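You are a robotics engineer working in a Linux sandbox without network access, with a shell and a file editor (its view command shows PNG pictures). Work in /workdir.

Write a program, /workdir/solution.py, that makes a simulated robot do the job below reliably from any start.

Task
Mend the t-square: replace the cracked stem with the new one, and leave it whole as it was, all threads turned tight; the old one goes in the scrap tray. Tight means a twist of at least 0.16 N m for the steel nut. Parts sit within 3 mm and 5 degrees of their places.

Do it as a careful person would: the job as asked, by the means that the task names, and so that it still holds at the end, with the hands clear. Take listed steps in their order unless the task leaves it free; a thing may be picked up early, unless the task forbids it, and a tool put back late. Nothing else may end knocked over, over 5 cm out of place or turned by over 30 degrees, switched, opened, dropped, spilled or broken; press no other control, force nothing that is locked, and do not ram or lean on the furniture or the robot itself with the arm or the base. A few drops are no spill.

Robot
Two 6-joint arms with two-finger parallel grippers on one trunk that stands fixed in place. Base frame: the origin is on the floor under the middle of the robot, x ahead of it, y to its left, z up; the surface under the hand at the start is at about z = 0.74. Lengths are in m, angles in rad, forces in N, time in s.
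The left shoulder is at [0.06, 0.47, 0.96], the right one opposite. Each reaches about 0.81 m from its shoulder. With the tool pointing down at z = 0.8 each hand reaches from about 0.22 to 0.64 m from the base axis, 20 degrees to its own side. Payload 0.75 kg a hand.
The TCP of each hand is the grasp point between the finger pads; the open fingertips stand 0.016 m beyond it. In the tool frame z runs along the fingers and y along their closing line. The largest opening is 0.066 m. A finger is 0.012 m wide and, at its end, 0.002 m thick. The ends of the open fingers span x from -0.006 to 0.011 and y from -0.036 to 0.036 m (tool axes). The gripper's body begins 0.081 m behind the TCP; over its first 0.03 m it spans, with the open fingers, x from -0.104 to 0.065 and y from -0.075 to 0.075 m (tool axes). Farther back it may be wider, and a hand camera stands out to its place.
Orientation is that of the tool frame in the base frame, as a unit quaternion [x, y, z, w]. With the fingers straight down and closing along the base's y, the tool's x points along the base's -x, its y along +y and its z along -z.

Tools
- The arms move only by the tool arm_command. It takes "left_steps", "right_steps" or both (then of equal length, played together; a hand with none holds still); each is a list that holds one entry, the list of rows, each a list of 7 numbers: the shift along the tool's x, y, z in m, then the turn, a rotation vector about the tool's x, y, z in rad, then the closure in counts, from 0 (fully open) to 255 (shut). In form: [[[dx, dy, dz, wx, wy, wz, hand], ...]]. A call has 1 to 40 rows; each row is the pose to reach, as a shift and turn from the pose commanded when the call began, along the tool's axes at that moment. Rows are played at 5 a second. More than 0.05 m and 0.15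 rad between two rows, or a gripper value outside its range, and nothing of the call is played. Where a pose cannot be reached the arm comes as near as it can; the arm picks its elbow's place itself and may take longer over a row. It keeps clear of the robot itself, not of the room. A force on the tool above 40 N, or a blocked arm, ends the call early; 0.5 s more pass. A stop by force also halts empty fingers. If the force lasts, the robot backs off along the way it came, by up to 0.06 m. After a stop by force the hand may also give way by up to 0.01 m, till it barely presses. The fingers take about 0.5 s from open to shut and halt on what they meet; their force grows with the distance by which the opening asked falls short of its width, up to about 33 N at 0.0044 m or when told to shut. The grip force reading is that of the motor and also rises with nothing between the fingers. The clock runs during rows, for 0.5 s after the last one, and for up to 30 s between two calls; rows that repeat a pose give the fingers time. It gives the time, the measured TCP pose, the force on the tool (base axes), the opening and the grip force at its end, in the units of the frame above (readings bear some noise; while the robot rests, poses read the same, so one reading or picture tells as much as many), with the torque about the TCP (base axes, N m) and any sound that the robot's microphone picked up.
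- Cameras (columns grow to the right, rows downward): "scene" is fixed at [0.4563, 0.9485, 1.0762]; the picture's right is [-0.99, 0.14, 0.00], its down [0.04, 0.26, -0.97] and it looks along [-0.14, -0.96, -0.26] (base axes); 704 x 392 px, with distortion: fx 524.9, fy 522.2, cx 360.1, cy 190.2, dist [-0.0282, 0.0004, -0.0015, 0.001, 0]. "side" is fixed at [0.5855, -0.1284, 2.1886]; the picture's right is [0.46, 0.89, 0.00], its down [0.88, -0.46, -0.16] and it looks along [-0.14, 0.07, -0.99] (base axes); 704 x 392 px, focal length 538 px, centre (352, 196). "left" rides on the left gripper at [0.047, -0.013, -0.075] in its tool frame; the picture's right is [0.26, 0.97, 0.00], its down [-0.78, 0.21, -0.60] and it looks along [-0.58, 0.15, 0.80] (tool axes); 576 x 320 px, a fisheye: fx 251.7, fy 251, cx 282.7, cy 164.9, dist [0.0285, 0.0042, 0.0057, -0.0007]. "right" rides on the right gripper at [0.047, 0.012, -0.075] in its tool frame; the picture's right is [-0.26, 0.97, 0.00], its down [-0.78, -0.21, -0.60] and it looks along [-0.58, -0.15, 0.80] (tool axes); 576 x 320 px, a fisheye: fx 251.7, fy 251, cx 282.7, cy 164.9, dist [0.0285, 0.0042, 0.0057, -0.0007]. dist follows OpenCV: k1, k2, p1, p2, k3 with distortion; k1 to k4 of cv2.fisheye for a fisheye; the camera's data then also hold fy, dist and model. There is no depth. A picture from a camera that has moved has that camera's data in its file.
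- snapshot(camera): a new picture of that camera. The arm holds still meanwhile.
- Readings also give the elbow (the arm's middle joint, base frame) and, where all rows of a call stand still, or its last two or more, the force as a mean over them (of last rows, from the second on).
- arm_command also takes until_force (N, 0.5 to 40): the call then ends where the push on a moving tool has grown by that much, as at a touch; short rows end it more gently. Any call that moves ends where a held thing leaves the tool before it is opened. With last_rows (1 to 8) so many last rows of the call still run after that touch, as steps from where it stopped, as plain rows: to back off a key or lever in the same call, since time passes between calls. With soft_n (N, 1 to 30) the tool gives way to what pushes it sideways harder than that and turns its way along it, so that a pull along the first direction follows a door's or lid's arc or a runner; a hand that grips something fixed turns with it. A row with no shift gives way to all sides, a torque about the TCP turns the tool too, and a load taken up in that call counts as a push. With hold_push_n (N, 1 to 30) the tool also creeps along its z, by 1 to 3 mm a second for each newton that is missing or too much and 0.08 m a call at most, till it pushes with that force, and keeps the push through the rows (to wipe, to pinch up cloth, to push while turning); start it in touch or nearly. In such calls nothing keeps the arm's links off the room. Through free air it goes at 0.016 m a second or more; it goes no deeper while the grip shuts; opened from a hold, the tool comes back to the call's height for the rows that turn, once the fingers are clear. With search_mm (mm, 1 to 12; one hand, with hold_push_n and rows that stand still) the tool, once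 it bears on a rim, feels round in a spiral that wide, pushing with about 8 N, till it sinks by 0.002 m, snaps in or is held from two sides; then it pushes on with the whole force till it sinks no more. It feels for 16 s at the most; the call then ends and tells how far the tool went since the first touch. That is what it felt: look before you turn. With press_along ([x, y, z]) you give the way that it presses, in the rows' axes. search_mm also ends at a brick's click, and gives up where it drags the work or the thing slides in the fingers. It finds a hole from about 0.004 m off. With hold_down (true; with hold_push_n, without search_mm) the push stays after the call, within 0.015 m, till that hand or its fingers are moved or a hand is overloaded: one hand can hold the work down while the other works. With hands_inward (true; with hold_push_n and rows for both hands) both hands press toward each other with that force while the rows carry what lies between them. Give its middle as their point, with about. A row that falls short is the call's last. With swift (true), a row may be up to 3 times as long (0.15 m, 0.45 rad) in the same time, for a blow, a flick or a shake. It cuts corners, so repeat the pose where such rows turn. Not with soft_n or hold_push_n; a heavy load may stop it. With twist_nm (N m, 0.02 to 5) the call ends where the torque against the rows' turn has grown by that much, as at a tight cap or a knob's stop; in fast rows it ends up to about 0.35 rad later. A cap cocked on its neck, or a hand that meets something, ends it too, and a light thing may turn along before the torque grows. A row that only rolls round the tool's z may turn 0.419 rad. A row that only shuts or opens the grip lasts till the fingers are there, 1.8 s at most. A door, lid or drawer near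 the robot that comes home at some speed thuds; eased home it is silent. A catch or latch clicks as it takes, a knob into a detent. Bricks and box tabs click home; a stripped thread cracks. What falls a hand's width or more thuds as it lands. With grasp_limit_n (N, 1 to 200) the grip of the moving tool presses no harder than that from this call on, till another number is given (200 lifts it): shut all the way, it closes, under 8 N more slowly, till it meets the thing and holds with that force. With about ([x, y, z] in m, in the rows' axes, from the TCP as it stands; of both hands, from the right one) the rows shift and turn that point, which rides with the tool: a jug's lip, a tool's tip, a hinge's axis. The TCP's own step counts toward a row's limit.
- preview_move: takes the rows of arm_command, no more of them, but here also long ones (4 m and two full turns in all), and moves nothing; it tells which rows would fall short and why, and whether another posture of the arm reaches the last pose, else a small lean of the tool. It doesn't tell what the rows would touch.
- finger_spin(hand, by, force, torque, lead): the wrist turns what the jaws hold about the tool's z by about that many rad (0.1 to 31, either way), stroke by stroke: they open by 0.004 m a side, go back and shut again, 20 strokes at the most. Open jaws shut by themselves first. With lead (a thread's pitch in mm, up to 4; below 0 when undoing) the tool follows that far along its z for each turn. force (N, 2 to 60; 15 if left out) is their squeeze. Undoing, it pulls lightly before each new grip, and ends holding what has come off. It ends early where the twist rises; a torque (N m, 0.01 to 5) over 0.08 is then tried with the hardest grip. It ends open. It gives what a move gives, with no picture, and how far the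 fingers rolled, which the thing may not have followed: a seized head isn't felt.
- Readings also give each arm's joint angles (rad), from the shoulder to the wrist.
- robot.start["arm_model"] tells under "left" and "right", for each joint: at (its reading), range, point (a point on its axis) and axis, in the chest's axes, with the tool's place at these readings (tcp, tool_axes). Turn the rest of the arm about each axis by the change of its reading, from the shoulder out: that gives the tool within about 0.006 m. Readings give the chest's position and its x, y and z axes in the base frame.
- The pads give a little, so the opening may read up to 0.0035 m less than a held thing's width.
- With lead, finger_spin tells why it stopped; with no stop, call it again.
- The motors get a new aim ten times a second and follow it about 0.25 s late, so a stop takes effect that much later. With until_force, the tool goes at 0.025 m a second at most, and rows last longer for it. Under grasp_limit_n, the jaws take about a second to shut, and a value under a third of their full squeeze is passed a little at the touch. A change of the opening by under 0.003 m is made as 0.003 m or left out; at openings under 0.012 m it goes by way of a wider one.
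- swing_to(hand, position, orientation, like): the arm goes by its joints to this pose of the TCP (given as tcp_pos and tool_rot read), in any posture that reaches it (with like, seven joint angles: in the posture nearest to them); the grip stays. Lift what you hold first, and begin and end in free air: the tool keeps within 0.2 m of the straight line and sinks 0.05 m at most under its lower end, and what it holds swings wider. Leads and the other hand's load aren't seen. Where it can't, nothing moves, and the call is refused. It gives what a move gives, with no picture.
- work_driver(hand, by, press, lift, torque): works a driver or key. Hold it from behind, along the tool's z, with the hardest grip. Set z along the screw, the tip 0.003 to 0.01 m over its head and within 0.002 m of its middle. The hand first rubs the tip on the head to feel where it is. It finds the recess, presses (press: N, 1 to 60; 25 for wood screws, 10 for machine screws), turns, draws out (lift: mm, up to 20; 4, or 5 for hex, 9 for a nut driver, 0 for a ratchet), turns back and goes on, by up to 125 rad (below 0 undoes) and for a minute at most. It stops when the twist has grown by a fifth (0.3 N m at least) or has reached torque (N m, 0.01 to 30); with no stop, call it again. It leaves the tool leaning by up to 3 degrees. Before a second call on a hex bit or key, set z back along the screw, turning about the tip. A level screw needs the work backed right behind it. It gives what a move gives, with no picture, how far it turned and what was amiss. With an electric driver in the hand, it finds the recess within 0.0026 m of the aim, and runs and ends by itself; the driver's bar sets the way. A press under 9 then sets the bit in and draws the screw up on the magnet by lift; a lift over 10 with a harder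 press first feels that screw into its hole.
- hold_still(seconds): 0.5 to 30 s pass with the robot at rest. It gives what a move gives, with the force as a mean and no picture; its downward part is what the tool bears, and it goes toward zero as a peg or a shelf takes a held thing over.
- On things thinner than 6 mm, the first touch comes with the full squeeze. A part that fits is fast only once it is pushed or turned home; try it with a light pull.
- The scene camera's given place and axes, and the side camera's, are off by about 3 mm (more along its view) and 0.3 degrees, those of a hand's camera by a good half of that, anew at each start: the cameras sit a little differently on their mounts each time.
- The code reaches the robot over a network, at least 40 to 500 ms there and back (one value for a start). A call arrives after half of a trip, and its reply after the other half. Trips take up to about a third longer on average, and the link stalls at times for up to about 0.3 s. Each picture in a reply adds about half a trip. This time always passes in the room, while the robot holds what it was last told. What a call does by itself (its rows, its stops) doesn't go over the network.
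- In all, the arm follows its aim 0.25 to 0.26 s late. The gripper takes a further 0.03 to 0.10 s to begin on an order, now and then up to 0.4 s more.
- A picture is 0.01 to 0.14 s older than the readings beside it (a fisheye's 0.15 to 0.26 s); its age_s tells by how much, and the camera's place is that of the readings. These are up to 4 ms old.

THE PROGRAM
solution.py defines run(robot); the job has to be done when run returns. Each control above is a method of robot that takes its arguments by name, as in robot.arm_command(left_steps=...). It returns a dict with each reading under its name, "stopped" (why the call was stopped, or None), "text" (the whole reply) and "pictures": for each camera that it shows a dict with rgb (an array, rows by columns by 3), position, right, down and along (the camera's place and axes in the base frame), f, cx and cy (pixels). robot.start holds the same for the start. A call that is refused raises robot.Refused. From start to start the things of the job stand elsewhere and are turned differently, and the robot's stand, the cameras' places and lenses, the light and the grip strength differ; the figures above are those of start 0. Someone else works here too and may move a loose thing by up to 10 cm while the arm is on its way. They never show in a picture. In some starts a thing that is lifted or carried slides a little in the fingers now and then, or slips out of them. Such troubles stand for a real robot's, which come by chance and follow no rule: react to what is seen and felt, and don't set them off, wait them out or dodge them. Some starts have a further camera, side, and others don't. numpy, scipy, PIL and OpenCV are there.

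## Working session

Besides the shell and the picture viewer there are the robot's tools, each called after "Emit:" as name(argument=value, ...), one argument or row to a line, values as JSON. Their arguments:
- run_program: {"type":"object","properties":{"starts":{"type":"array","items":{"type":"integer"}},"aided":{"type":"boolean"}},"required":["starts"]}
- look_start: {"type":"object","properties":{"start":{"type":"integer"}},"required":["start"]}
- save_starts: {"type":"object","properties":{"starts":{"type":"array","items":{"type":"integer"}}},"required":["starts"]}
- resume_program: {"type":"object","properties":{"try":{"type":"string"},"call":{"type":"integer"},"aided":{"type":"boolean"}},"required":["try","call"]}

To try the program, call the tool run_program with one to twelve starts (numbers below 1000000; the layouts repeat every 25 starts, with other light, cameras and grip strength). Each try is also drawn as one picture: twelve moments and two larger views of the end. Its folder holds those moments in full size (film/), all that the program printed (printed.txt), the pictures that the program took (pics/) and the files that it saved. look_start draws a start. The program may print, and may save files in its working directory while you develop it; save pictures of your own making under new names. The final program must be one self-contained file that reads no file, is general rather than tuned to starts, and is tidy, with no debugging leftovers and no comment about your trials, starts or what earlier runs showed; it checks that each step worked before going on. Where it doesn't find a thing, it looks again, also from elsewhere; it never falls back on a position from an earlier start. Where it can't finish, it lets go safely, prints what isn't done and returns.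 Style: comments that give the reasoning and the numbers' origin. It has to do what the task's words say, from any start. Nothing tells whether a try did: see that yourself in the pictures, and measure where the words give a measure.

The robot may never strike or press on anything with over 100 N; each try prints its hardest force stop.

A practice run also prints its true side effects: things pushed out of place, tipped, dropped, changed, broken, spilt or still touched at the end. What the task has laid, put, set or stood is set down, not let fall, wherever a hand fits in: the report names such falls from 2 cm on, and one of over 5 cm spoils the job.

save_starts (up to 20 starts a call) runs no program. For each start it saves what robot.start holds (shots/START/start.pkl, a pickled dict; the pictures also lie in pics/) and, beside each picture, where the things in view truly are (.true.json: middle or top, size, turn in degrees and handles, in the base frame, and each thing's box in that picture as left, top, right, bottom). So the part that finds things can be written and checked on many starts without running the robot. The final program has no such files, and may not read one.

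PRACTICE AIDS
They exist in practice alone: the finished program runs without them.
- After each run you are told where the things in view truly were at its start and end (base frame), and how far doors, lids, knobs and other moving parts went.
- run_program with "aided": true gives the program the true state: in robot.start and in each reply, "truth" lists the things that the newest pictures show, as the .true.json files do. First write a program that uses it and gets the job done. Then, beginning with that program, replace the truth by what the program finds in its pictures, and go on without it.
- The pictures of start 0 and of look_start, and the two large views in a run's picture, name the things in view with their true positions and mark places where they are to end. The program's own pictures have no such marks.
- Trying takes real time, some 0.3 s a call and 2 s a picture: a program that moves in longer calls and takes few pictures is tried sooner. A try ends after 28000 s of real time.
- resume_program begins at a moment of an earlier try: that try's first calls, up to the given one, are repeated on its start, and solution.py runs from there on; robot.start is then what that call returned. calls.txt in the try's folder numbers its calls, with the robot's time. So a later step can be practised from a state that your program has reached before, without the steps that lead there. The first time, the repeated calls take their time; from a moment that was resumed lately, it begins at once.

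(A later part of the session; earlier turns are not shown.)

```bash
cd /workdir && ls && wc -l parts/* && cat build.sh && cat ed.py && cat harness.py
```

```text
aided.py
build.sh
bundle.py
cp.py
dev.py
e1.py
e2.py
e3.py
e4.py
e5.py
e_base.py
ed.py
err1.py
errmodel.py
exp_base.py
exp_common.py
exp_tq.py
fing.py
fingers0.py
geo1.py
geo2.py
harness.py
kin0.py
lag.py
lag2.py
lag3.py
lay.py
lg.py
mont.py
mt.py
o1.txt
o2.txt
parts
parts_v1
parts_v2
pics
raw.py
reach.py
replay.py
res.py
runs
shots
show.py
solution.py
start0
summ.py
t_b.py
t_free.py
t_hue.py
t_long.py
t_long2.py
t_long3.py
t_long4.py
t_long5.py
t_nut.py
t_nut2.py
t_nut3.py
t_spot.py
t_strip.py
t_tray.py
t_weak.py
t_weak2.py
tips.py
tri.py
v
  130 parts/10_geometry.py
  133 parts/20_models.py
  232 parts/30_fit.py
  103 parts/35_find.py
  314 parts/40_arm.py
   97 parts/50_world.py
  259 parts/60_eyes.py
  276 parts/70_hands.py
  351 parts/80_job.py
 1895 total
#!/bin/bash
cd /workdir; cat parts/*.py "$@" > solution.py; python3 -c "import ast;ast.parse(open('solution.py').read())"
def sub(p,old,new,count=1):
    p=glob.glob('/workdir/parts/'+p+'*')[0]; s=open(p).read(); assert s.count(old)>=1,(p,old); open(p,'w').write(s.replace(old,new,count))
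def between(p,a,b,new):
    p=glob.glob('/workdir/parts/'+p+'*')[0]; s=open(p).read(); i=s.index(a); j=s.index(b,i) if b else len(s); open(p,'w').write(s[:i]+new+s[j:])
import glob


# ======== development harness (not part of the final program)
import pickle,io,base64,zlib
LOG=[]
class Spy:
    def __init__(s,robot,n=0): s.r=robot; s.start=robot.start; s.Refused=robot.Refused; s.n=n; s.last=robot.start; s.seen=robot.start.get('truth',[])
    def __getattr__(s,name):
        def call(**kw):
            r=getattr(s.r,name)(**kw); s.n+=1; s.last=r
            if r.get('truth'): s.seen=r['truth']
            for l in extra(r):
                if l and not l.startswith(QUIET): note('TEXT',name,l[:200])
            LOG.append((s.n,name,kw,r)); return r
        return call
SPY=None
QUIET=('taken',)
def tr(*names):
    return [(t['name'][:9],t['centre'],t['yaw'],t['tilt']) for t in SPY.seen if t['name'] in names and 'centre' in t]
def extra(r):
    return [l for l in r['text'].split('\n') if not any(l.startswith(k) for k in ('left_','right_','chest','time','left joints','right joints'))]
def note(*a): print(f'[{SPY.n}]',*a,file=open('notes.txt','a'))
def rep(arm,tag,frame=None):
    r=arm.reply; T=arm.tool if frame is None else inverse(frame)@arm.tool
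    note(f'{tag} t={r["time"]} tcp',np.round(T[:3,3]*1e3,1),'tilt',np.round(T[:2,2]/DEG,1),'j6 %.2f'%arm.q[5],'w',arm.opening,'F',r.get(arm.side+'_mean force',r[arm.side+'_force']),'Mz',r[arm.side+'_ft_torque'][2],'g',r[arm.side+'_grasp_force'],r['stopped'] or '',extra(r) or '')
class P(pickle.Pickler):
    def persistent_id(s,o):
        if o is SPY: return 'SPY'
        if isinstance(o,type) and globals().get(o.__name__) is o and o.__module__==P.__module__: return o.__name__
        if isinstance(o,Shape):
            for k,v in globals().items():
                if v is o: return k
class U(pickle.Unpickler):
    def persistent_load(s,k): return globals()[k]
def checkpoint(job,name):
    b=io.BytesIO(); P(b,protocol=2).dump((SPY.n,job)); open(f'cp_{name}.pkl','wb').write(b.getvalue()); note('checkpoint',name)
KEEP=[]
def keep(V,name,f):
    KEEP.append((SPY.n,name,V.rgb.astype(np.uint8) if not KEEP or KEEP[-1][0]!=SPY.n else KEEP[-1][2],{k:v for k,v in V.__dict__.items() if k not in('rgb','log','arm','hidden')},V.arm.mount,V.arm.opening,f.T,(f.edges.pixels,f.found) if f.count else None))
RESUME=None
def run(robot):
    global SPY
    np.set_printoptions(precision=2,suppress=True,linewidth=200)
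    SPY=Spy(robot); pickle.dump({k:v for k,v in robot.start.items() if k!='pictures'},open('start.pkl','wb'))
    try:
        if RESUME:
            SPY.n,job=U(io.BytesIO(zlib.decompress(base64.b64decode(RESUME)))).load()
        else: job=Job(SPY)
        job.work()
    except Exception as e:
        import traceback; note(traceback.format_exc()); print('FAILED',SPY.n,repr(e))
    finally: pickle.dump([(n,a,k,{x:y for x,y in r.items() if x!='pictures'}) for n,a,k,r in LOG],open('log.pkl','wb')); pickle.dump(KEEP,open('keep.pkl','wb'))
```

```bash
cd /workdir && cat parts/10* parts/20*
```

```text
import cv2
import numpy as np
from scipy.ndimage import maximum_filter1d
from scipy.spatial.transform import Rotation

MM = 1e-3
DEG = np.pi / 180
UP = np.array([0.0, 0.0, 1.0])


# ---------------------------------------------------------------- poses (4 x 4 matrices)

def turn(vector):
    return Rotation.from_rotvec(vector).as_matrix()


def turn_of(matrix):
    return Rotation.from_matrix(matrix).as_rotvec()


def pose(position=(0, 0, 0), rotation=None):
    T = np.eye(4)
    T[:3, 3] = position
    if rotation is not None:
        T[:3, :3] = rotation
    return T


def flat_pose(x, y, z, yaw=0.0):
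    return pose((x, y, z), turn(UP * yaw))


def inverse(T):
    return pose(-T[:3, :3].T @ T[:3, 3], T[:3, :3].T)


def apply(T, points):
    return np.asarray(points, float) @ T[:3, :3].T + T[:3, 3]


def nudge(step):
    """The pose that a shift and a rotation vector, six numbers in all, stand for."""
    return pose(step[:3], turn(step[3:]))


def step_of(T):
    return np.r_[T[:3, 3], turn_of(T[:3, :3])]


def carry_over(T):
    """6 x 6 matrix that rewrites a small step in T's own axes as a step in the outer axes."""
    R, p = T[:3, :3], T[:3, 3]
    return np.block([[R, np.cross(p, R.T).T], [np.zeros((3, 3)), R]])


def spread(shift, angle):
    """Covariance of a step from standard deviations, one or three for each half."""
    return np.diag(np.r_[np.broadcast_to(shift, 3), np.broadcast_to(angle, 3)] ** 2)


def yaw_of(T):
    return np.arctan2(T[1, 0], T[0, 0])


def wrap(angle, period=2 * np.pi):
    return (angle + period / 2) % period - period / 2


def unit(v):
    v = np.asarray(v, float)
    return v / (np.linalg.norm(v, axis=-1, keepdims=True) + 1e-12)


# ---------------------------------------------------------------- pictures

class View:
    """One picture with its lens. `pose` is the camera's place as the robot gives it."""

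    def __init__(self, picture):
        self.rgb = np.asarray(picture["rgb"], np.float32)
        self.height, self.width = self.rgb.shape[:2]
        self.focal = np.array([picture["f"], picture.get("fy", picture["f"])])
        self.centre = np.array([picture["cx"], picture["cy"]])
        self.fisheye = picture.get("model") == "fisheye"
        self.dist = np.r_[picture.get("dist", []), np.zeros(5)][:5]
        axes = np.array([picture["right"], picture["down"], picture["along"]]).T
        self.pose = pose(picture["position"], Rotation.from_matrix(axes).as_matrix())
        # In logarithms a shadow only adds a constant, so an edge keeps its contrast in the
        # shade of the hand. The 6 grey levels keep the grain of black pixels from blowing up.
        self.log = np.log(cv2.GaussianBlur(self.rgb, (0, 0), 0.6) + 6)

    def project(self, points):
        """Pixels of points in camera axes (OpenCV's two lens models)."""
        x, y, z = np.moveaxis(np.asarray(points, float), -1, 0)
        k = self.dist
        if self.fisheye:
            r = np.hypot(x, y) + 1e-12
            t = np.minimum(np.arctan2(r, z), 2.0)
            scale = t * (1 + k[0] * t**2 + k[1] * t**4 + k[2] * t**6 + k[3] * t**8) / r
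            u, v = x * scale, y * scale
        else:
            z = np.maximum(z, 0.5 * np.hypot(x, y) + 1e-9)
            x, y = x / z, y / z
            r2 = x * x + y * y
            radial = 1 + k[0] * r2 + k[1] * r2**2 + k[4] * r2**3
            u = x * radial + 2 * k[2] * x * y + k[3] * (r2 + 2 * x * x)
            v = y * radial + 2 * k[3] * x * y + k[2] * (r2 + 2 * y * y)
        return np.stack([u, v], -1) * self.focal + self.centre

    def rays(self, pixels):
        """Unit directions, in camera axes, of the hand camera's pixels."""
        xy = (np.asarray(pixels, float) - self.centre) / self.focal
        r = np.linalg.norm(xy, axis=-1, keepdims=True) + 1e-12
        t, k = np.minimum(r, 1.6), self.dist
        for _ in range(6):
            t = np.minimum(r, 1.6) / (1 + k[0] * t**2 + k[1] * t**4 + k[2] * t**6 + k[3] * t**8)
        return np.concatenate([xy / r * np.sin(t), np.cos(t)], -1)

    def inside(self, pixels, margin=3):
        u, v = pixels[..., 0], pixels[..., 1]
        ok = (u > margin) & (v > margin) & (u < self.width - 1 - margin) & (v < self.height - 1 - margin)
        if self.fisheye:  # its picture is a disc as wide as the frame
            ok &= np.linalg.norm(pixels - self.centre, axis=-1) < 0.485 * self.width - margin
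        return ok

    def sample(self, image, pixels):
        """Values of `image` at a 2-D array of pixels."""
        pixels = np.asarray(pixels, np.float32)
        return cv2.remap(image, pixels[..., 0], pixels[..., 1], cv2.INTER_LINEAR,
                         borderMode=cv2.BORDER_REPLICATE)


# ---------------------------------------------------------------- shapes of the things

# Colours in full light. Only their ratios count, so exposure and colour cast drop out.
COLOURS = {
    "mat": (127, 156, 130), "plate": (205, 205, 205), "board": (150, 150, 150),
    "maple": (235, 200, 150), "ebony": (55, 50, 48), "walnut": (115, 75, 55),
    "block": (220, 180, 115), "strip": (50, 50, 52), "steel": (190, 190, 185),
    "brass": (215, 180, 100), "hole": (30, 25, 20), "tray": (200, 70, 65), "finger": (40, 40, 40),
}
LOG_COLOUR = {name: np.log(np.array(rgb, float)) for name, rgb in COLOURS.items()}
SIDE_SHADE = np.log(0.65)  # the lamps hang overhead, so upright faces are the darker ones


class Prism:
    """An upright convex prism; outline (counter-clockwise) and heights are given in mm."""

    def __init__(self, outline, low, high, material, pitch=4.0):
        self.outline = np.array(outline, float) * MM
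        self.low, self.high, self.material, self.pitch = low * MM, high * MM, material, pitch * MM

    def planes(self):
        along = np.roll(self.outline, -1, 0) - self.outline
        normal = unit(np.c_[along[:, 1], -along[:, 0], np.zeros(len(along))])
        offset = (normal[:, :2] * self.outline).sum(1)
        return np.vstack([normal, UP, -UP]), np.r_[offset, self.high, -self.low]

    def rims(self):
        """Points and tangents along the upper and the lower rim."""
        points, tangents = [], []
        for a, b in zip(self.outline, np.roll(self.outline, -1, 0)):
            length = np.linalg.norm(b - a)
            count = max(1, int(round(length / max(self.pitch, length / 40))))
            for share in (np.arange(count) + 0.5) / count:
                for z in (self.high, self.low) if self.high - self.low > MM else (self.high,):
                    points.append(np.r_[a + share * (b - a), z])
                    tangents.append(np.r_[(b - a) / length, 0])
        return np.array(points), np.array(tangents)


def box(x0, x1, y0, y1, low, high, material, pitch=4.0):
    x0, x1 = sorted((x0, x1))
    y0, y1 = sorted((y0, y1))
    return Prism([(x0, y0), (x1, y0), (x1, y1), (x0, y1)], low, high, material, pitch)


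def disc(x, y, radius, low, high, material, sides=24):
    a = np.arange(sides) * 2 * np.pi / sides
    r = radius / np.cos(np.pi / sides)
    return Prism(np.c_[x + r * np.cos(a), y + r * np.sin(a)], low, high, material)


class Shape:
    """A rigid thing made of prisms, with points along its rims to look for in pictures."""

    def __init__(self, prisms):
        self.prisms = prisms
        self.planes = [p.planes() for p in prisms]
        rims = [p.rims() for p in prisms]
        self.points = np.vstack([r[0] for r in rims])
        self.tangents = np.vstack([r[1] for r in rims])
        self.owner = np.concatenate([np.full(len(r[0]), k) for k, r in enumerate(rims)])

    def hit(self, T, rays):
        """Distance and log colour at which the camera's rays meet this shape, posed at T."""
        eye, rays = inverse(T)[:3, 3], rays @ T[:3, :3]
        depth, colour = np.full(len(rays), np.inf), np.zeros((len(rays), 3))
        which = np.full(len(rays), -1)
        for k, (normal, offset) in enumerate(self.planes):
            rate = rays @ normal.T + 1e-12
            t = (offset - normal @ eye) / rate
            entries = np.where(rate < 0, t, -np.inf)
            enter, leave = entries.max(1), np.where(rate > 0, t, np.inf).min(1)
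            first = (enter < leave) & (enter > 0) & (enter < depth)
            upright = entries[first].argmax(1) < len(offset) - 2
            depth[first], which[first] = enter[first], k
            colour[first] = LOG_COLOUR[self.prisms[k].material] + SIDE_SHADE * upright[:, None]
        return depth, colour, which


def pair(make):
    return make(1) + make(-1)


def hole(x, y, radius, top, sides=16):
    return disc(x, y, radius, top - 0.1, top + 0.02, "hole", sides)


def rounded_bar(radius, reach, low, high, material):
    a = np.linspace(0, np.pi, 9)
    end = np.c_[radius * np.cos(a), reach + radius * np.sin(a)]
    return Prism(np.vstack([end, -end]), low, high, material, pitch=2.5)


# The parts' sizes in mm, measured in close pictures. The jig's frame has its origin on the mat
# under the middle of the two studs, x along the stem toward its tail, z up. Stem, strip and nut
# have theirs in their lower faces, at the middle of their holes.
STUD_Y, STUD_TOP, PLATE_TOP = 32 * MM, 51 * MM, 14 * MM
STEM_SEAT, STRIP_SEAT, NUT_SEAT, BOARD_SEAT = 28 * MM, 33 * MM, 41 * MM, 20 * MM
STEM_WIDTH, STRIP_WIDTH, NUT_WIDTH = 44 * MM, 24 * MM, 23 * MM
STEM_HEIGHT, STRIP_HEIGHT, NUT_HEIGHT = 5 * MM, 8 * MM, 13 * MM
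JIG = Shape(
    [box(-35, 315, -90, 90, 0, 14, "plate"), box(-18, 18, -75, 75, 14, 27.3, "walnut"),
     box(245, 265, -30, 30, 14, 28, "block")]
    + pair(lambda s: [box(-14, 14, s * 75.5, s * 84, 14, 22, "block"),
                      box(18.4, 27, s * 44, s * 72, 14, 22, "block"),
                      box(-27, -18.4, s * 44, s * 72, 14, 22, "block"),
                      disc(0, s * 32, 3, 28, 50.7, "brass", 12)]))
STEM = Shape(
    [Prism([(-18, -46), (18, -46), (36, -22), (36, 22), (18, 46), (-18, 46)], 0, 5, "maple"),
     box(36, 286, -19.2, 19.2, 0, 5, "maple"), hole(268, 0, 3.5, 5)]
    + pair(lambda s: [box(36, 281, s * 19.2, s * 22, 0, 5, "ebony"), hole(0, s * 32, 3.3, 5)]))
STRIP = Shape([rounded_bar(12, 35, 0, 8, "strip")] + pair(lambda s: [hole(0, s * 32, 3.3, 8)]))
TRAY = Shape([box(-182, 182, -67, 67, 0, 4, "tray")]
             + pair(lambda s: [box(-185, 185, s * 67, s * 70, 0, 30, "tray"),
                               box(s * 182, s * 185, -70, 70, 0, 30, "tray")]))
BOARD = Shape([box(-26, 294, -55, 55, 0, 8, "board"), box(29, 39, -32, 32, 8, 20, "block"),
               box(229, 239, -32, 32, 8, 20, "block")])
NUT = Shape([disc(0, 0, 12.1, 4, 12.5, "steel", 36), hole(0, 0, 3.2, 12.5, 20)])  # its knurled ring

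# Straight stretches of the +y finger's outline in the tool frame, shut (mm): two ends, a point
# inside the finger, and how many points to look at. Triangulated from the jaws' known travel.
FINGER_LINES = [((-2.64, 0.3, 14), (-25.02, 6.45, -48), (8, 4, -20), 20),
                ((8.4, 3.23, 15), (15.02, 17.31, -18), (3, 3, 0), 14),
                ((6, 0, 16.87), (-2, 0, 16.28), (3, 2, 10), 5),
                ((24.26, 13, -43), (25.03, 22, -43), (20, 17, -50), 5)]
# Corners of a finger's blade and of its knuckle, for the part of the picture that they hide.
FINGER_HULLS = [[(8.4, 0, 17), (8.4, 3.3, 17), (-2.6, 0, 16.5), (-25, 6, -48), (19, 26, -38),
                 (-15, 27, -55), (19, 5, -38)],
                [(-25, 6, -48), (0, 5, -75), (17, 27, -75), (25, 27, -53), (25, 26, -42),
                 (25, 7, -45), (19, 26, -38), (-15, 27, -55)]]
TIP = 16 * MM  # the fingertips stand this far beyond the TCP
```

```bash
cd /workdir && cat parts/30* parts/35*
```

```text
# ---------------------------------------------------------------- fitting shapes to pictures

class Edges:
    """Edge points in camera axes, with their pixels, normals and the colour step to expect."""

    def __init__(self, view, points, tangents, contrast=None, any_hue=False):
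        self.view, self.points, self.tangents = view, points, tangents
        self.contrast, self.any_hue = contrast, any_hue
        self.pixels = view.project(points)
        self.along = unit(view.project(points + 1e-5 * tangents) - self.pixels)
        self.normal = np.c_[-self.along[:, 1], self.along[:, 0]]

    def only(self, keep):
        contrast = None if self.contrast is None else self.contrast[keep]
        return Edges(self.view, self.points[keep], self.tangents[keep], contrast, self.any_hue)

    def jacobian(self):
        """Pixels that each point moves along its normal for a small step in camera axes."""
        moved = [self.view.project(self.points + 1e-6 * e) - self.pixels for e in np.eye(3)]
        shift = np.stack([(m * self.normal).sum(1) for m in moved], 1) / 1e-6
        return np.c_[shift, np.cross(self.points, shift)]

    def profiles(self, image, offsets):
        """The picture across each edge, averaged over 3 pixels along it against the grain."""
        grid = self.pixels[:, None] + offsets[None, :, None] * self.normal[:, None]
        return sum(self.view.sample(image, grid + k * self.along[:, None]) for k in (-1, 0, 1)) / 3

    def answer(self, before, after):
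        """How well steps in log colour (point x offset x channel) agree with the expected one, 0 to 1.

        Shadows change brightness but not hue, so hue counts three times as much. Where no
        step is given, any will do that stands out of the grain.
        """
        def stretched(c):
            grey = c.mean(-1, keepdims=True)
            return grey + (c - grey) * (0 if self.any_hue else 3)
        want, got = stretched(self.contrast)[:, None], stretched(after - before)
        size = np.linalg.norm(want, axis=-1)
        along = (want * got).sum(-1) / (size + 1e-9)
        stray = np.sqrt(np.maximum((got**2).sum(-1) - along**2, 0))
        grain = 0.02 + 4 * np.exp(-(before + after).mean(-1) / 2)  # about 4 grey levels
        strength = np.where(size > 0, along - 0.6 * stray, np.linalg.norm(after - before, axis=-1) - grain)
        return np.tanh(np.maximum(strength, 0) / (0.15 + 0.25 * size))

    def table(self, reach):
        """Agreement at whole-pixel offsets from -reach to reach along each normal."""
        values = self.profiles(self.view.log, np.arange(-reach - 1, reach + 2.0))
        return self.answer(values[:, :-2], values[:, 2:])

    def locate(self, reach):
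        """Offset and agreement of the best edge near each point, to a fraction of a pixel."""
        offsets = np.arange(-reach - 1, reach + 1.01, 0.5)
        values = self.profiles(self.view.rgb, offsets) + 6
        step = values[:, 4:] - values[:, :-4]
        agreement = self.answer(np.log(values[:, :-4]), np.log(values[:, 4:]))
        # The logarithm would pull the edge to its dark side, so the peak is taken on grey levels.
        step = step / values.mean(1, keepdims=True)
        slope = np.where(self.contrast.any(1)[:, None], (step * unit(self.contrast)[:, None]).sum(-1),
                         np.linalg.norm(step, axis=-1))
        peak = np.zeros(slope.shape, bool)
        peak[:, 1:-1] = (slope[:, 1:-1] >= slope[:, :-2]) & (slope[:, 1:-1] > slope[:, 2:])
        offsets = offsets[2:-2]
        merit = peak * agreement * np.exp(-0.5 * (offsets / reach) ** 2)
        rows, k = np.arange(len(slope)), np.clip(merit.argmax(1), 1, len(offsets) - 2)
        a, b, c = slope[rows, k - 1], slope[rows, k], slope[rows, k + 1]
        fraction = np.clip((a - c) / (2 * (a - 2 * b + c) - 1e-9), -0.5, 0.5)
        return offsets[k] + 0.5 * fraction, (peak * agreement)[rows, k]


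def visible_edges(view, shape, T, others=(), hidden=None):
    """The rim points of a shape that the camera sees and that part two different colours."""
    edges = Edges(view, apply(T, shape.points), shape.tangents @ T[:3, :3].T)
    keep = view.inside(edges.pixels) & (edges.points[:, 2] > 0.01)
    if hidden is not None:
        keep &= view.sample(hidden, edges.pixels[None])[0] == 0
    edges, owner = edges.only(keep), shape.owner[keep]
    distance = np.linalg.norm(edges.points, axis=1)
    colours, own, covered = [], False, False
    for offset in (-1.2, 1.2, -0.15, 0.15):
        rays = view.rays(edges.pixels + offset * edges.normal)
        depth, colour, which = shape.hit(T, rays)
        colour[np.isinf(depth)] = LOG_COLOUR["mat"]
        for other, place in others:
            other_depth, other_colour, _ = other.hit(place, rays)
            nearer = other_depth < depth
            depth[nearer], colour[nearer], which[nearer] = other_depth[nearer], other_colour[nearer], -1
        colours.append(colour)
        if abs(offset) < 1:
            own, covered = own | (which == owner), covered | (which != owner) & (depth < distance - MM)
    edges.contrast = colours[1] - colours[0]
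    close = colours[3] - colours[2]
    # The fold between two faces of one material may be lit either way, so it is left out.
    keep = own & ~covered & close.any(1) & (np.abs(np.abs(close) + SIDE_SHADE).max(1) > 0.001)
    # Glossy parts mirror the room and holes show what lies below: either may be the lighter side.
    shiny = np.array([prism.material in ("steel", "strip", "hole") for prism in shape.prisms])[owner]
    edges.contrast[shiny] = 0
    keep &= shiny | (np.linalg.norm(close, axis=1) > 0.1) & ((unit(close) * unit(edges.contrast)).sum(1) > 0.8)
    keep &= np.abs((unit(edges.points) * edges.tangents).sum(1)) < 0.97
    return edges.only(keep)


class Fit:
    """A pose in camera axes with its covariance, and how well the picture bears it out."""

    def __init__(self, T, expected, covariance=None):
        self.T, self.expected, self.covariance = T, expected, covariance
        self.count = self.share = self.missing = self.support = self.endwise = self.evidence = 0

    def judge(self, edges, found):
        lit = edges.profiles(edges.view.rgb, np.array([-2.0, 2.0])).mean(2).max(1) > 25
        self.count, self.share, self.missing = int(found.sum()), found.mean(), (lit & ~found).mean()
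        # In the hand's shadow an edge may drown in the grain; there a miss counts only a third.
        weight = np.where(found | lit, 1, 1 / 3)
        self.support = self.count / weight.sum()
        # Only ends and holes show a slide along the thing's x: those that 2 mm move by a pixel.
        ends = weight * np.minimum(np.abs(edges.jacobian() @ carry_over(self.T)[:, 0]) * 2 * MM, 1)
        self.endwise = (ends[found].sum() + 1) / (ends.sum() + 1.5)
        self.evidence = (weight + 2 * ends) @ np.where(found, 1, -0.5)
        self.edges, self.found, self.lit = edges, found, lit  # DEV
        return self


def search(edges, covariance):
    """The step within the prior that brings most points onto edges: a shrinking random search."""
    J, rng = edges.jacobian(), np.random.default_rng(0)
    root = np.linalg.cholesky(covariance + 1e-14 * np.eye(6))
    motion = J @ root
    reach = int(np.clip(3 * np.percentile(np.linalg.norm(motion, axis=1), 80), 4, 70))
    table = edges.table(reach)
    rows = np.arange(len(J))
    samples = np.vstack([np.zeros(6), 1.2 * rng.standard_normal((6000, 6))])
    blur = reach / 9
    while True:
        width = 2 * int(blur) + 1
        wide = cv2.blur(maximum_filter1d(table, width, axis=1), (width, 1))
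        wide = np.pad(wide - 0.8 * wide.mean(1, keepdims=True), ((0, 0), (1, 1)))
        index = np.clip(np.rint(samples @ motion.T).astype(int) + reach + 1, 0, 2 * reach + 2)
        score = wide[rows, index].mean(1) - 0.002 * (samples**2).sum(1)
        best = samples[np.argsort(-score)[:40]]
        if blur < 0.6:
            return root @ best[0]
        # Scatter anew around the best, by as much as moves the points about one blur width.
        local = np.linalg.inv(motion.T @ motion / len(J) / (0.6 * blur) ** 2 + 4 * np.eye(6))
        scatter = rng.standard_normal((2000, 6)) @ np.linalg.cholesky(local).T
        samples = np.vstack([best, np.repeat(best, 50, 0) + scatter])
        blur *= 0.7


def fit(edges_at, guess, covariance, least=12):
    """Fits a pose to a picture. `edges_at(T)` gives the edges to expect at a pose."""
    edges, prior = edges_at(guess), np.linalg.inv(covariance + 1e-14 * np.eye(6))
    expected = len(edges.points)
    if expected < least:
        return Fit(guess, expected)
    T = nudge(search(edges.only(slice(None, None, 1 + expected // 400)), covariance)) @ guess
    for reach in (4, 3, 2, 2):
        edges = edges_at(T)
        if len(edges.points) < least:
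            return Fit(T, expected)
        offset, agreement = edges.locate(reach)
        J, step, error = edges.jacobian(), np.zeros(6), step_of(T @ inverse(guess))
        for _ in range(5):
            miss = offset - J @ step
            # Neighbouring points err together, so each counts as good to a whole pixel only.
            weight = agreement**2 / (1 + (miss / (0.3 * reach)) ** 2) ** 2
            information = J.T @ (weight[:, None] * J)
            step = np.linalg.solve(information + prior, J.T @ (weight * offset) - prior @ error)
        T = nudge(step) @ T
    found = (agreement > 0.3) & (np.abs(offset - J @ step) < 1.0)
    return Fit(T, expected, np.linalg.inv(information + prior)).judge(edges, found)


def fit_long(edges_at, guess, covariance):
    """Long edges fit however far a thing is slid along its x, so if its ends do not, it is slid."""
    first = fit(edges_at, guess, covariance)
    if first.support < 0.4 or first.endwise > 0.6:
        return first
    along = carry_over(first.T)[:, 0] * 4 * MM
    fits = [fit(edges_at, T @ pose((way * MM, 0, 0)), covariance + np.outer(along, along))
            for T, way in zip([guess, first.T] * 4, (-30, -20, -10, 0, 0, 10, 20, 30))]
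    best = max(fits, key=lambda found: found.evidence)
    return best if best.endwise > 0.5 and best.evidence > first.evidence + 0.12 * first.expected else first


def finger_points(points, side, opening):
    return (np.array(points, float) * MM + [0, opening / 2, 0]) * [1, side, 1]


def finger_edges(view, tool, opening):
    """The fingers' outline: dark inside, lighter outside, whatever lies behind it."""
    points, tangents, within = [], [], []
    for side in (1, -1):
        for a, b, inner, count in FINGER_LINES:
            a, b, inner = finger_points([a, b, inner], side, opening)
            points += list(np.linspace(a, b, count))
            tangents += [unit(b - a)] * count
            within += [inner] * count
    edges = Edges(view, apply(tool, points), np.array(tangents) @ tool[:3, :3].T, any_hue=True)
    outward = np.sign(((edges.pixels - view.project(apply(tool, within))) * edges.normal).sum(1))
    edges.contrast = outward[:, None] * np.ones(3)
    return edges.only(view.inside(edges.pixels, 8))


def finger_mask(view, tool, opening):
    mask = np.zeros((view.height, view.width), np.uint8)
    for side in (1, -1):
        for hull in FINGER_HULLS:
            corners = apply(tool, finger_points(hull, side, opening))
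            # Straight edges bend in a fisheye, so points between the corners are added.
            cloud = np.vstack([(1 - t) * corners[:, None] + t * corners for t in (0, 0.25, 0.5)])
            outline = cv2.convexHull(view.project(cloud.reshape(-1, 3)).astype(np.int32))
            cv2.fillConvexPoly(mask, outline, 1)
    return cv2.dilate(mask, np.ones((9, 9), np.uint8)).astype(np.float32)


class Group(Shape):
    """Several shapes that lie together, each at its own pose."""

    def __init__(self, members):
        self.prisms, self.planes, points, tangents, owner = [], [], [], [], []
        for shape, T in members:
            owner.append(shape.owner + len(self.prisms))
            self.prisms += shape.prisms
            for normal, offset in shape.planes:
                normal = normal @ T[:3, :3].T
                self.planes.append((normal, offset + normal @ T[:3, 3]))
            points.append(apply(T, shape.points))
            tangents.append(shape.tangents @ T[:3, :3].T)
        self.points, self.tangents = np.vstack(points), np.vstack(tangents)
        self.owner = np.concatenate(owner)


# ---------------------------------------------------------------- searching a picture for a shape

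def hues(log):
    """Red against green, and green against blue."""
    return np.stack([log[..., 0] - log[..., 1], log[..., 1] - log[..., 2]], -1)


def kinds(hue, mat):
    """How much a hue looks like mat, grey, wood or the tray's red, going by the mat's own hue."""
    known = hues(np.array([LOG_COLOUR[name] for name in ("mat", "plate", "maple", "tray")]))
    known[3] = (known[2] + known[3]) / 2  # glare and shade leave the red much paler
    distance = (((hue - mat)[..., None, :] - (known - known[0])) ** 2).sum(-1)
    weight = np.exp(-(distance - distance.min(-1, keepdims=True)) / (2 * 0.09**2))
    return weight / weight.sum(-1, keepdims=True)


def colours_at(view, pixels, clear):
    """The kinds of colour at some pixels, fading out in the dark."""
    flat = view.sample(cv2.GaussianBlur(view.log, (0, 0), 1.2), pixels)
    hue, grey = hues(flat), flat.mean(-1)
    # In glare the red is cut off first, which would make pale wood look green.
    hue[..., 0] = np.where(flat[..., 0] > np.log(250), hue.max(-1), hue[..., 0])
    # A camera's colour cast shifts all hues alike, by up to 0.08; the lit mat shows how.
    mat = hues(LOG_COLOUR["mat"])
    like = clear & (grey > np.log(60)) & (np.linalg.norm(hue - mat, axis=-1) < 0.13)
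    if like.sum() > 100:
        mat = np.median(hue[like], 0)
    return kinds(hue, mat) * np.clip(np.exp(grey) / 40, 0, 1)[..., None]


def colour_plan(shape, cell):
    """Places on and around a shape, seen from above, and each kind of colour's worth there."""
    low, high = shape.points[:, :2].min(0) - 0.02, shape.points[:, :2].max(0) + 0.02
    grid = np.stack(np.meshgrid(*[np.arange(a, b, cell / 2) for a, b in zip(low, high)]), -1)
    places = grid.reshape(-1, 2)
    depth, colour, _ = shape.hit(pose(-100 * UP), unit(np.c_[places, np.full(len(places), -100)]))
    on = np.isfinite(depth)
    width = 2 * int(0.018 / (cell / 2)) + 1
    near = cv2.dilate(on.reshape(grid.shape[:2]).astype(np.uint8), np.ones((width, width), np.uint8))
    around = (near.ravel() > 0) & ~on
    kind = kinds(hues(colour), hues(LOG_COLOUR["mat"])).argmax(1)
    own = np.bincount(kind[on], minlength=4) > 0.2 * on.sum()
    # Each of the shape's main colours has an equal say, and so has the absence of them around it.
    worth = np.zeros((len(places), 4))
    worth[around] = np.where(own, -1, 1) / around.sum()
    for k in range(4):
        cells = on & (kind == k)
        worth[cells] = np.where(np.arange(4) == k, 1, -1) / max(cells.sum(), 0.2 * on.sum())
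    return places, worth / np.abs(worth[:, 0]).sum()


def doubled(x, y):
    """A direction with its angle doubled, so that an edge looks the same from either side."""
    return np.stack([x * x - y * y, 2 * x * y], -1)


def likely_poses(view, camera, shape, height, by_colour, count):
    """Level poses at which a shape's plan best matches the picture, laid flat at a height.

    Big things go by their colours, which a lean of the camera by some degrees leaves in place.
    Nuts and strip have none of their own, so they go by the direction of their edges.
    """
    eye = inverse(camera)[:3, 3]
    cell = 6 * MM if by_colour else 1.5 * MM
    line = np.arange(-1, 1, cell / (1.5 * (eye[2] - height))) * 1.5 * (eye[2] - height)
    grid = np.stack(np.broadcast_arrays(eye[0] + line, eye[1] + line[:, None], height), -1)
    pixels = view.project(apply(camera, grid))
    clear = view.inside(pixels) & (view.sample(view.blocked, pixels) == 0)
    if not clear.any():
        return []
    if by_colour:
        features = colours_at(view, pixels, clear)
        places, worth = colour_plan(shape, cell)
    else:
        flat = view.sample(view.log, pixels)
        features = doubled(*np.gradient(flat, axis=(1, 0))).sum(2)
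        features /= np.linalg.norm(features, axis=-1, keepdims=True) + 0.1**2
        top = shape.points[:, 2] > shape.points[:, 2].max() - MM
        places = shape.points[top, :2]
    features = cv2.GaussianBlur((features * clear[..., None]).astype(np.float32), (0, 0), 0.8)
    middle = (places.min(0) + places.max(0)) / 2
    half = int(np.linalg.norm(places - middle, axis=1).max() / cell) + 2
    features = np.pad(features, ((half, half), (half, half), (0, 0)))
    yaws = np.zeros(1) if shape is NUT else np.arange(-180, 180, 4) * DEG
    scores = []
    for yaw in yaws:
        R = turn(UP * yaw)[:2, :2]
        if not by_colour:
            along = shape.tangents[top, :2] @ R.T
            worth = doubled(along[:, 1], -along[:, 0]) / top.sum()
        column, row = (np.rint((places - middle) @ R.T / cell).astype(int) + half).T
        stencil = np.zeros((2 * half + 1, 2 * half + 1, worth.shape[1]), np.float32)
        np.add.at(stencil, (row, column), worth)
        scores.append(cv2.matchTemplate(features, stencil, cv2.TM_CCORR))
    scores, poses = np.array(scores), []
    for _ in range(count):
        k, row, column = np.unravel_index(scores.argmax(), scores.shape)
        poses.append(flat_pose(*grid[row, column], yaws[k]) @ pose(np.r_[-middle, 0]))
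        similar = np.abs(wrap(yaws - yaws[k])) < 20 * DEG
        scores[similar, max(row - 7, 0):row + 8, max(column - 7, 0):column + 8] = -np.inf
    return poses
```

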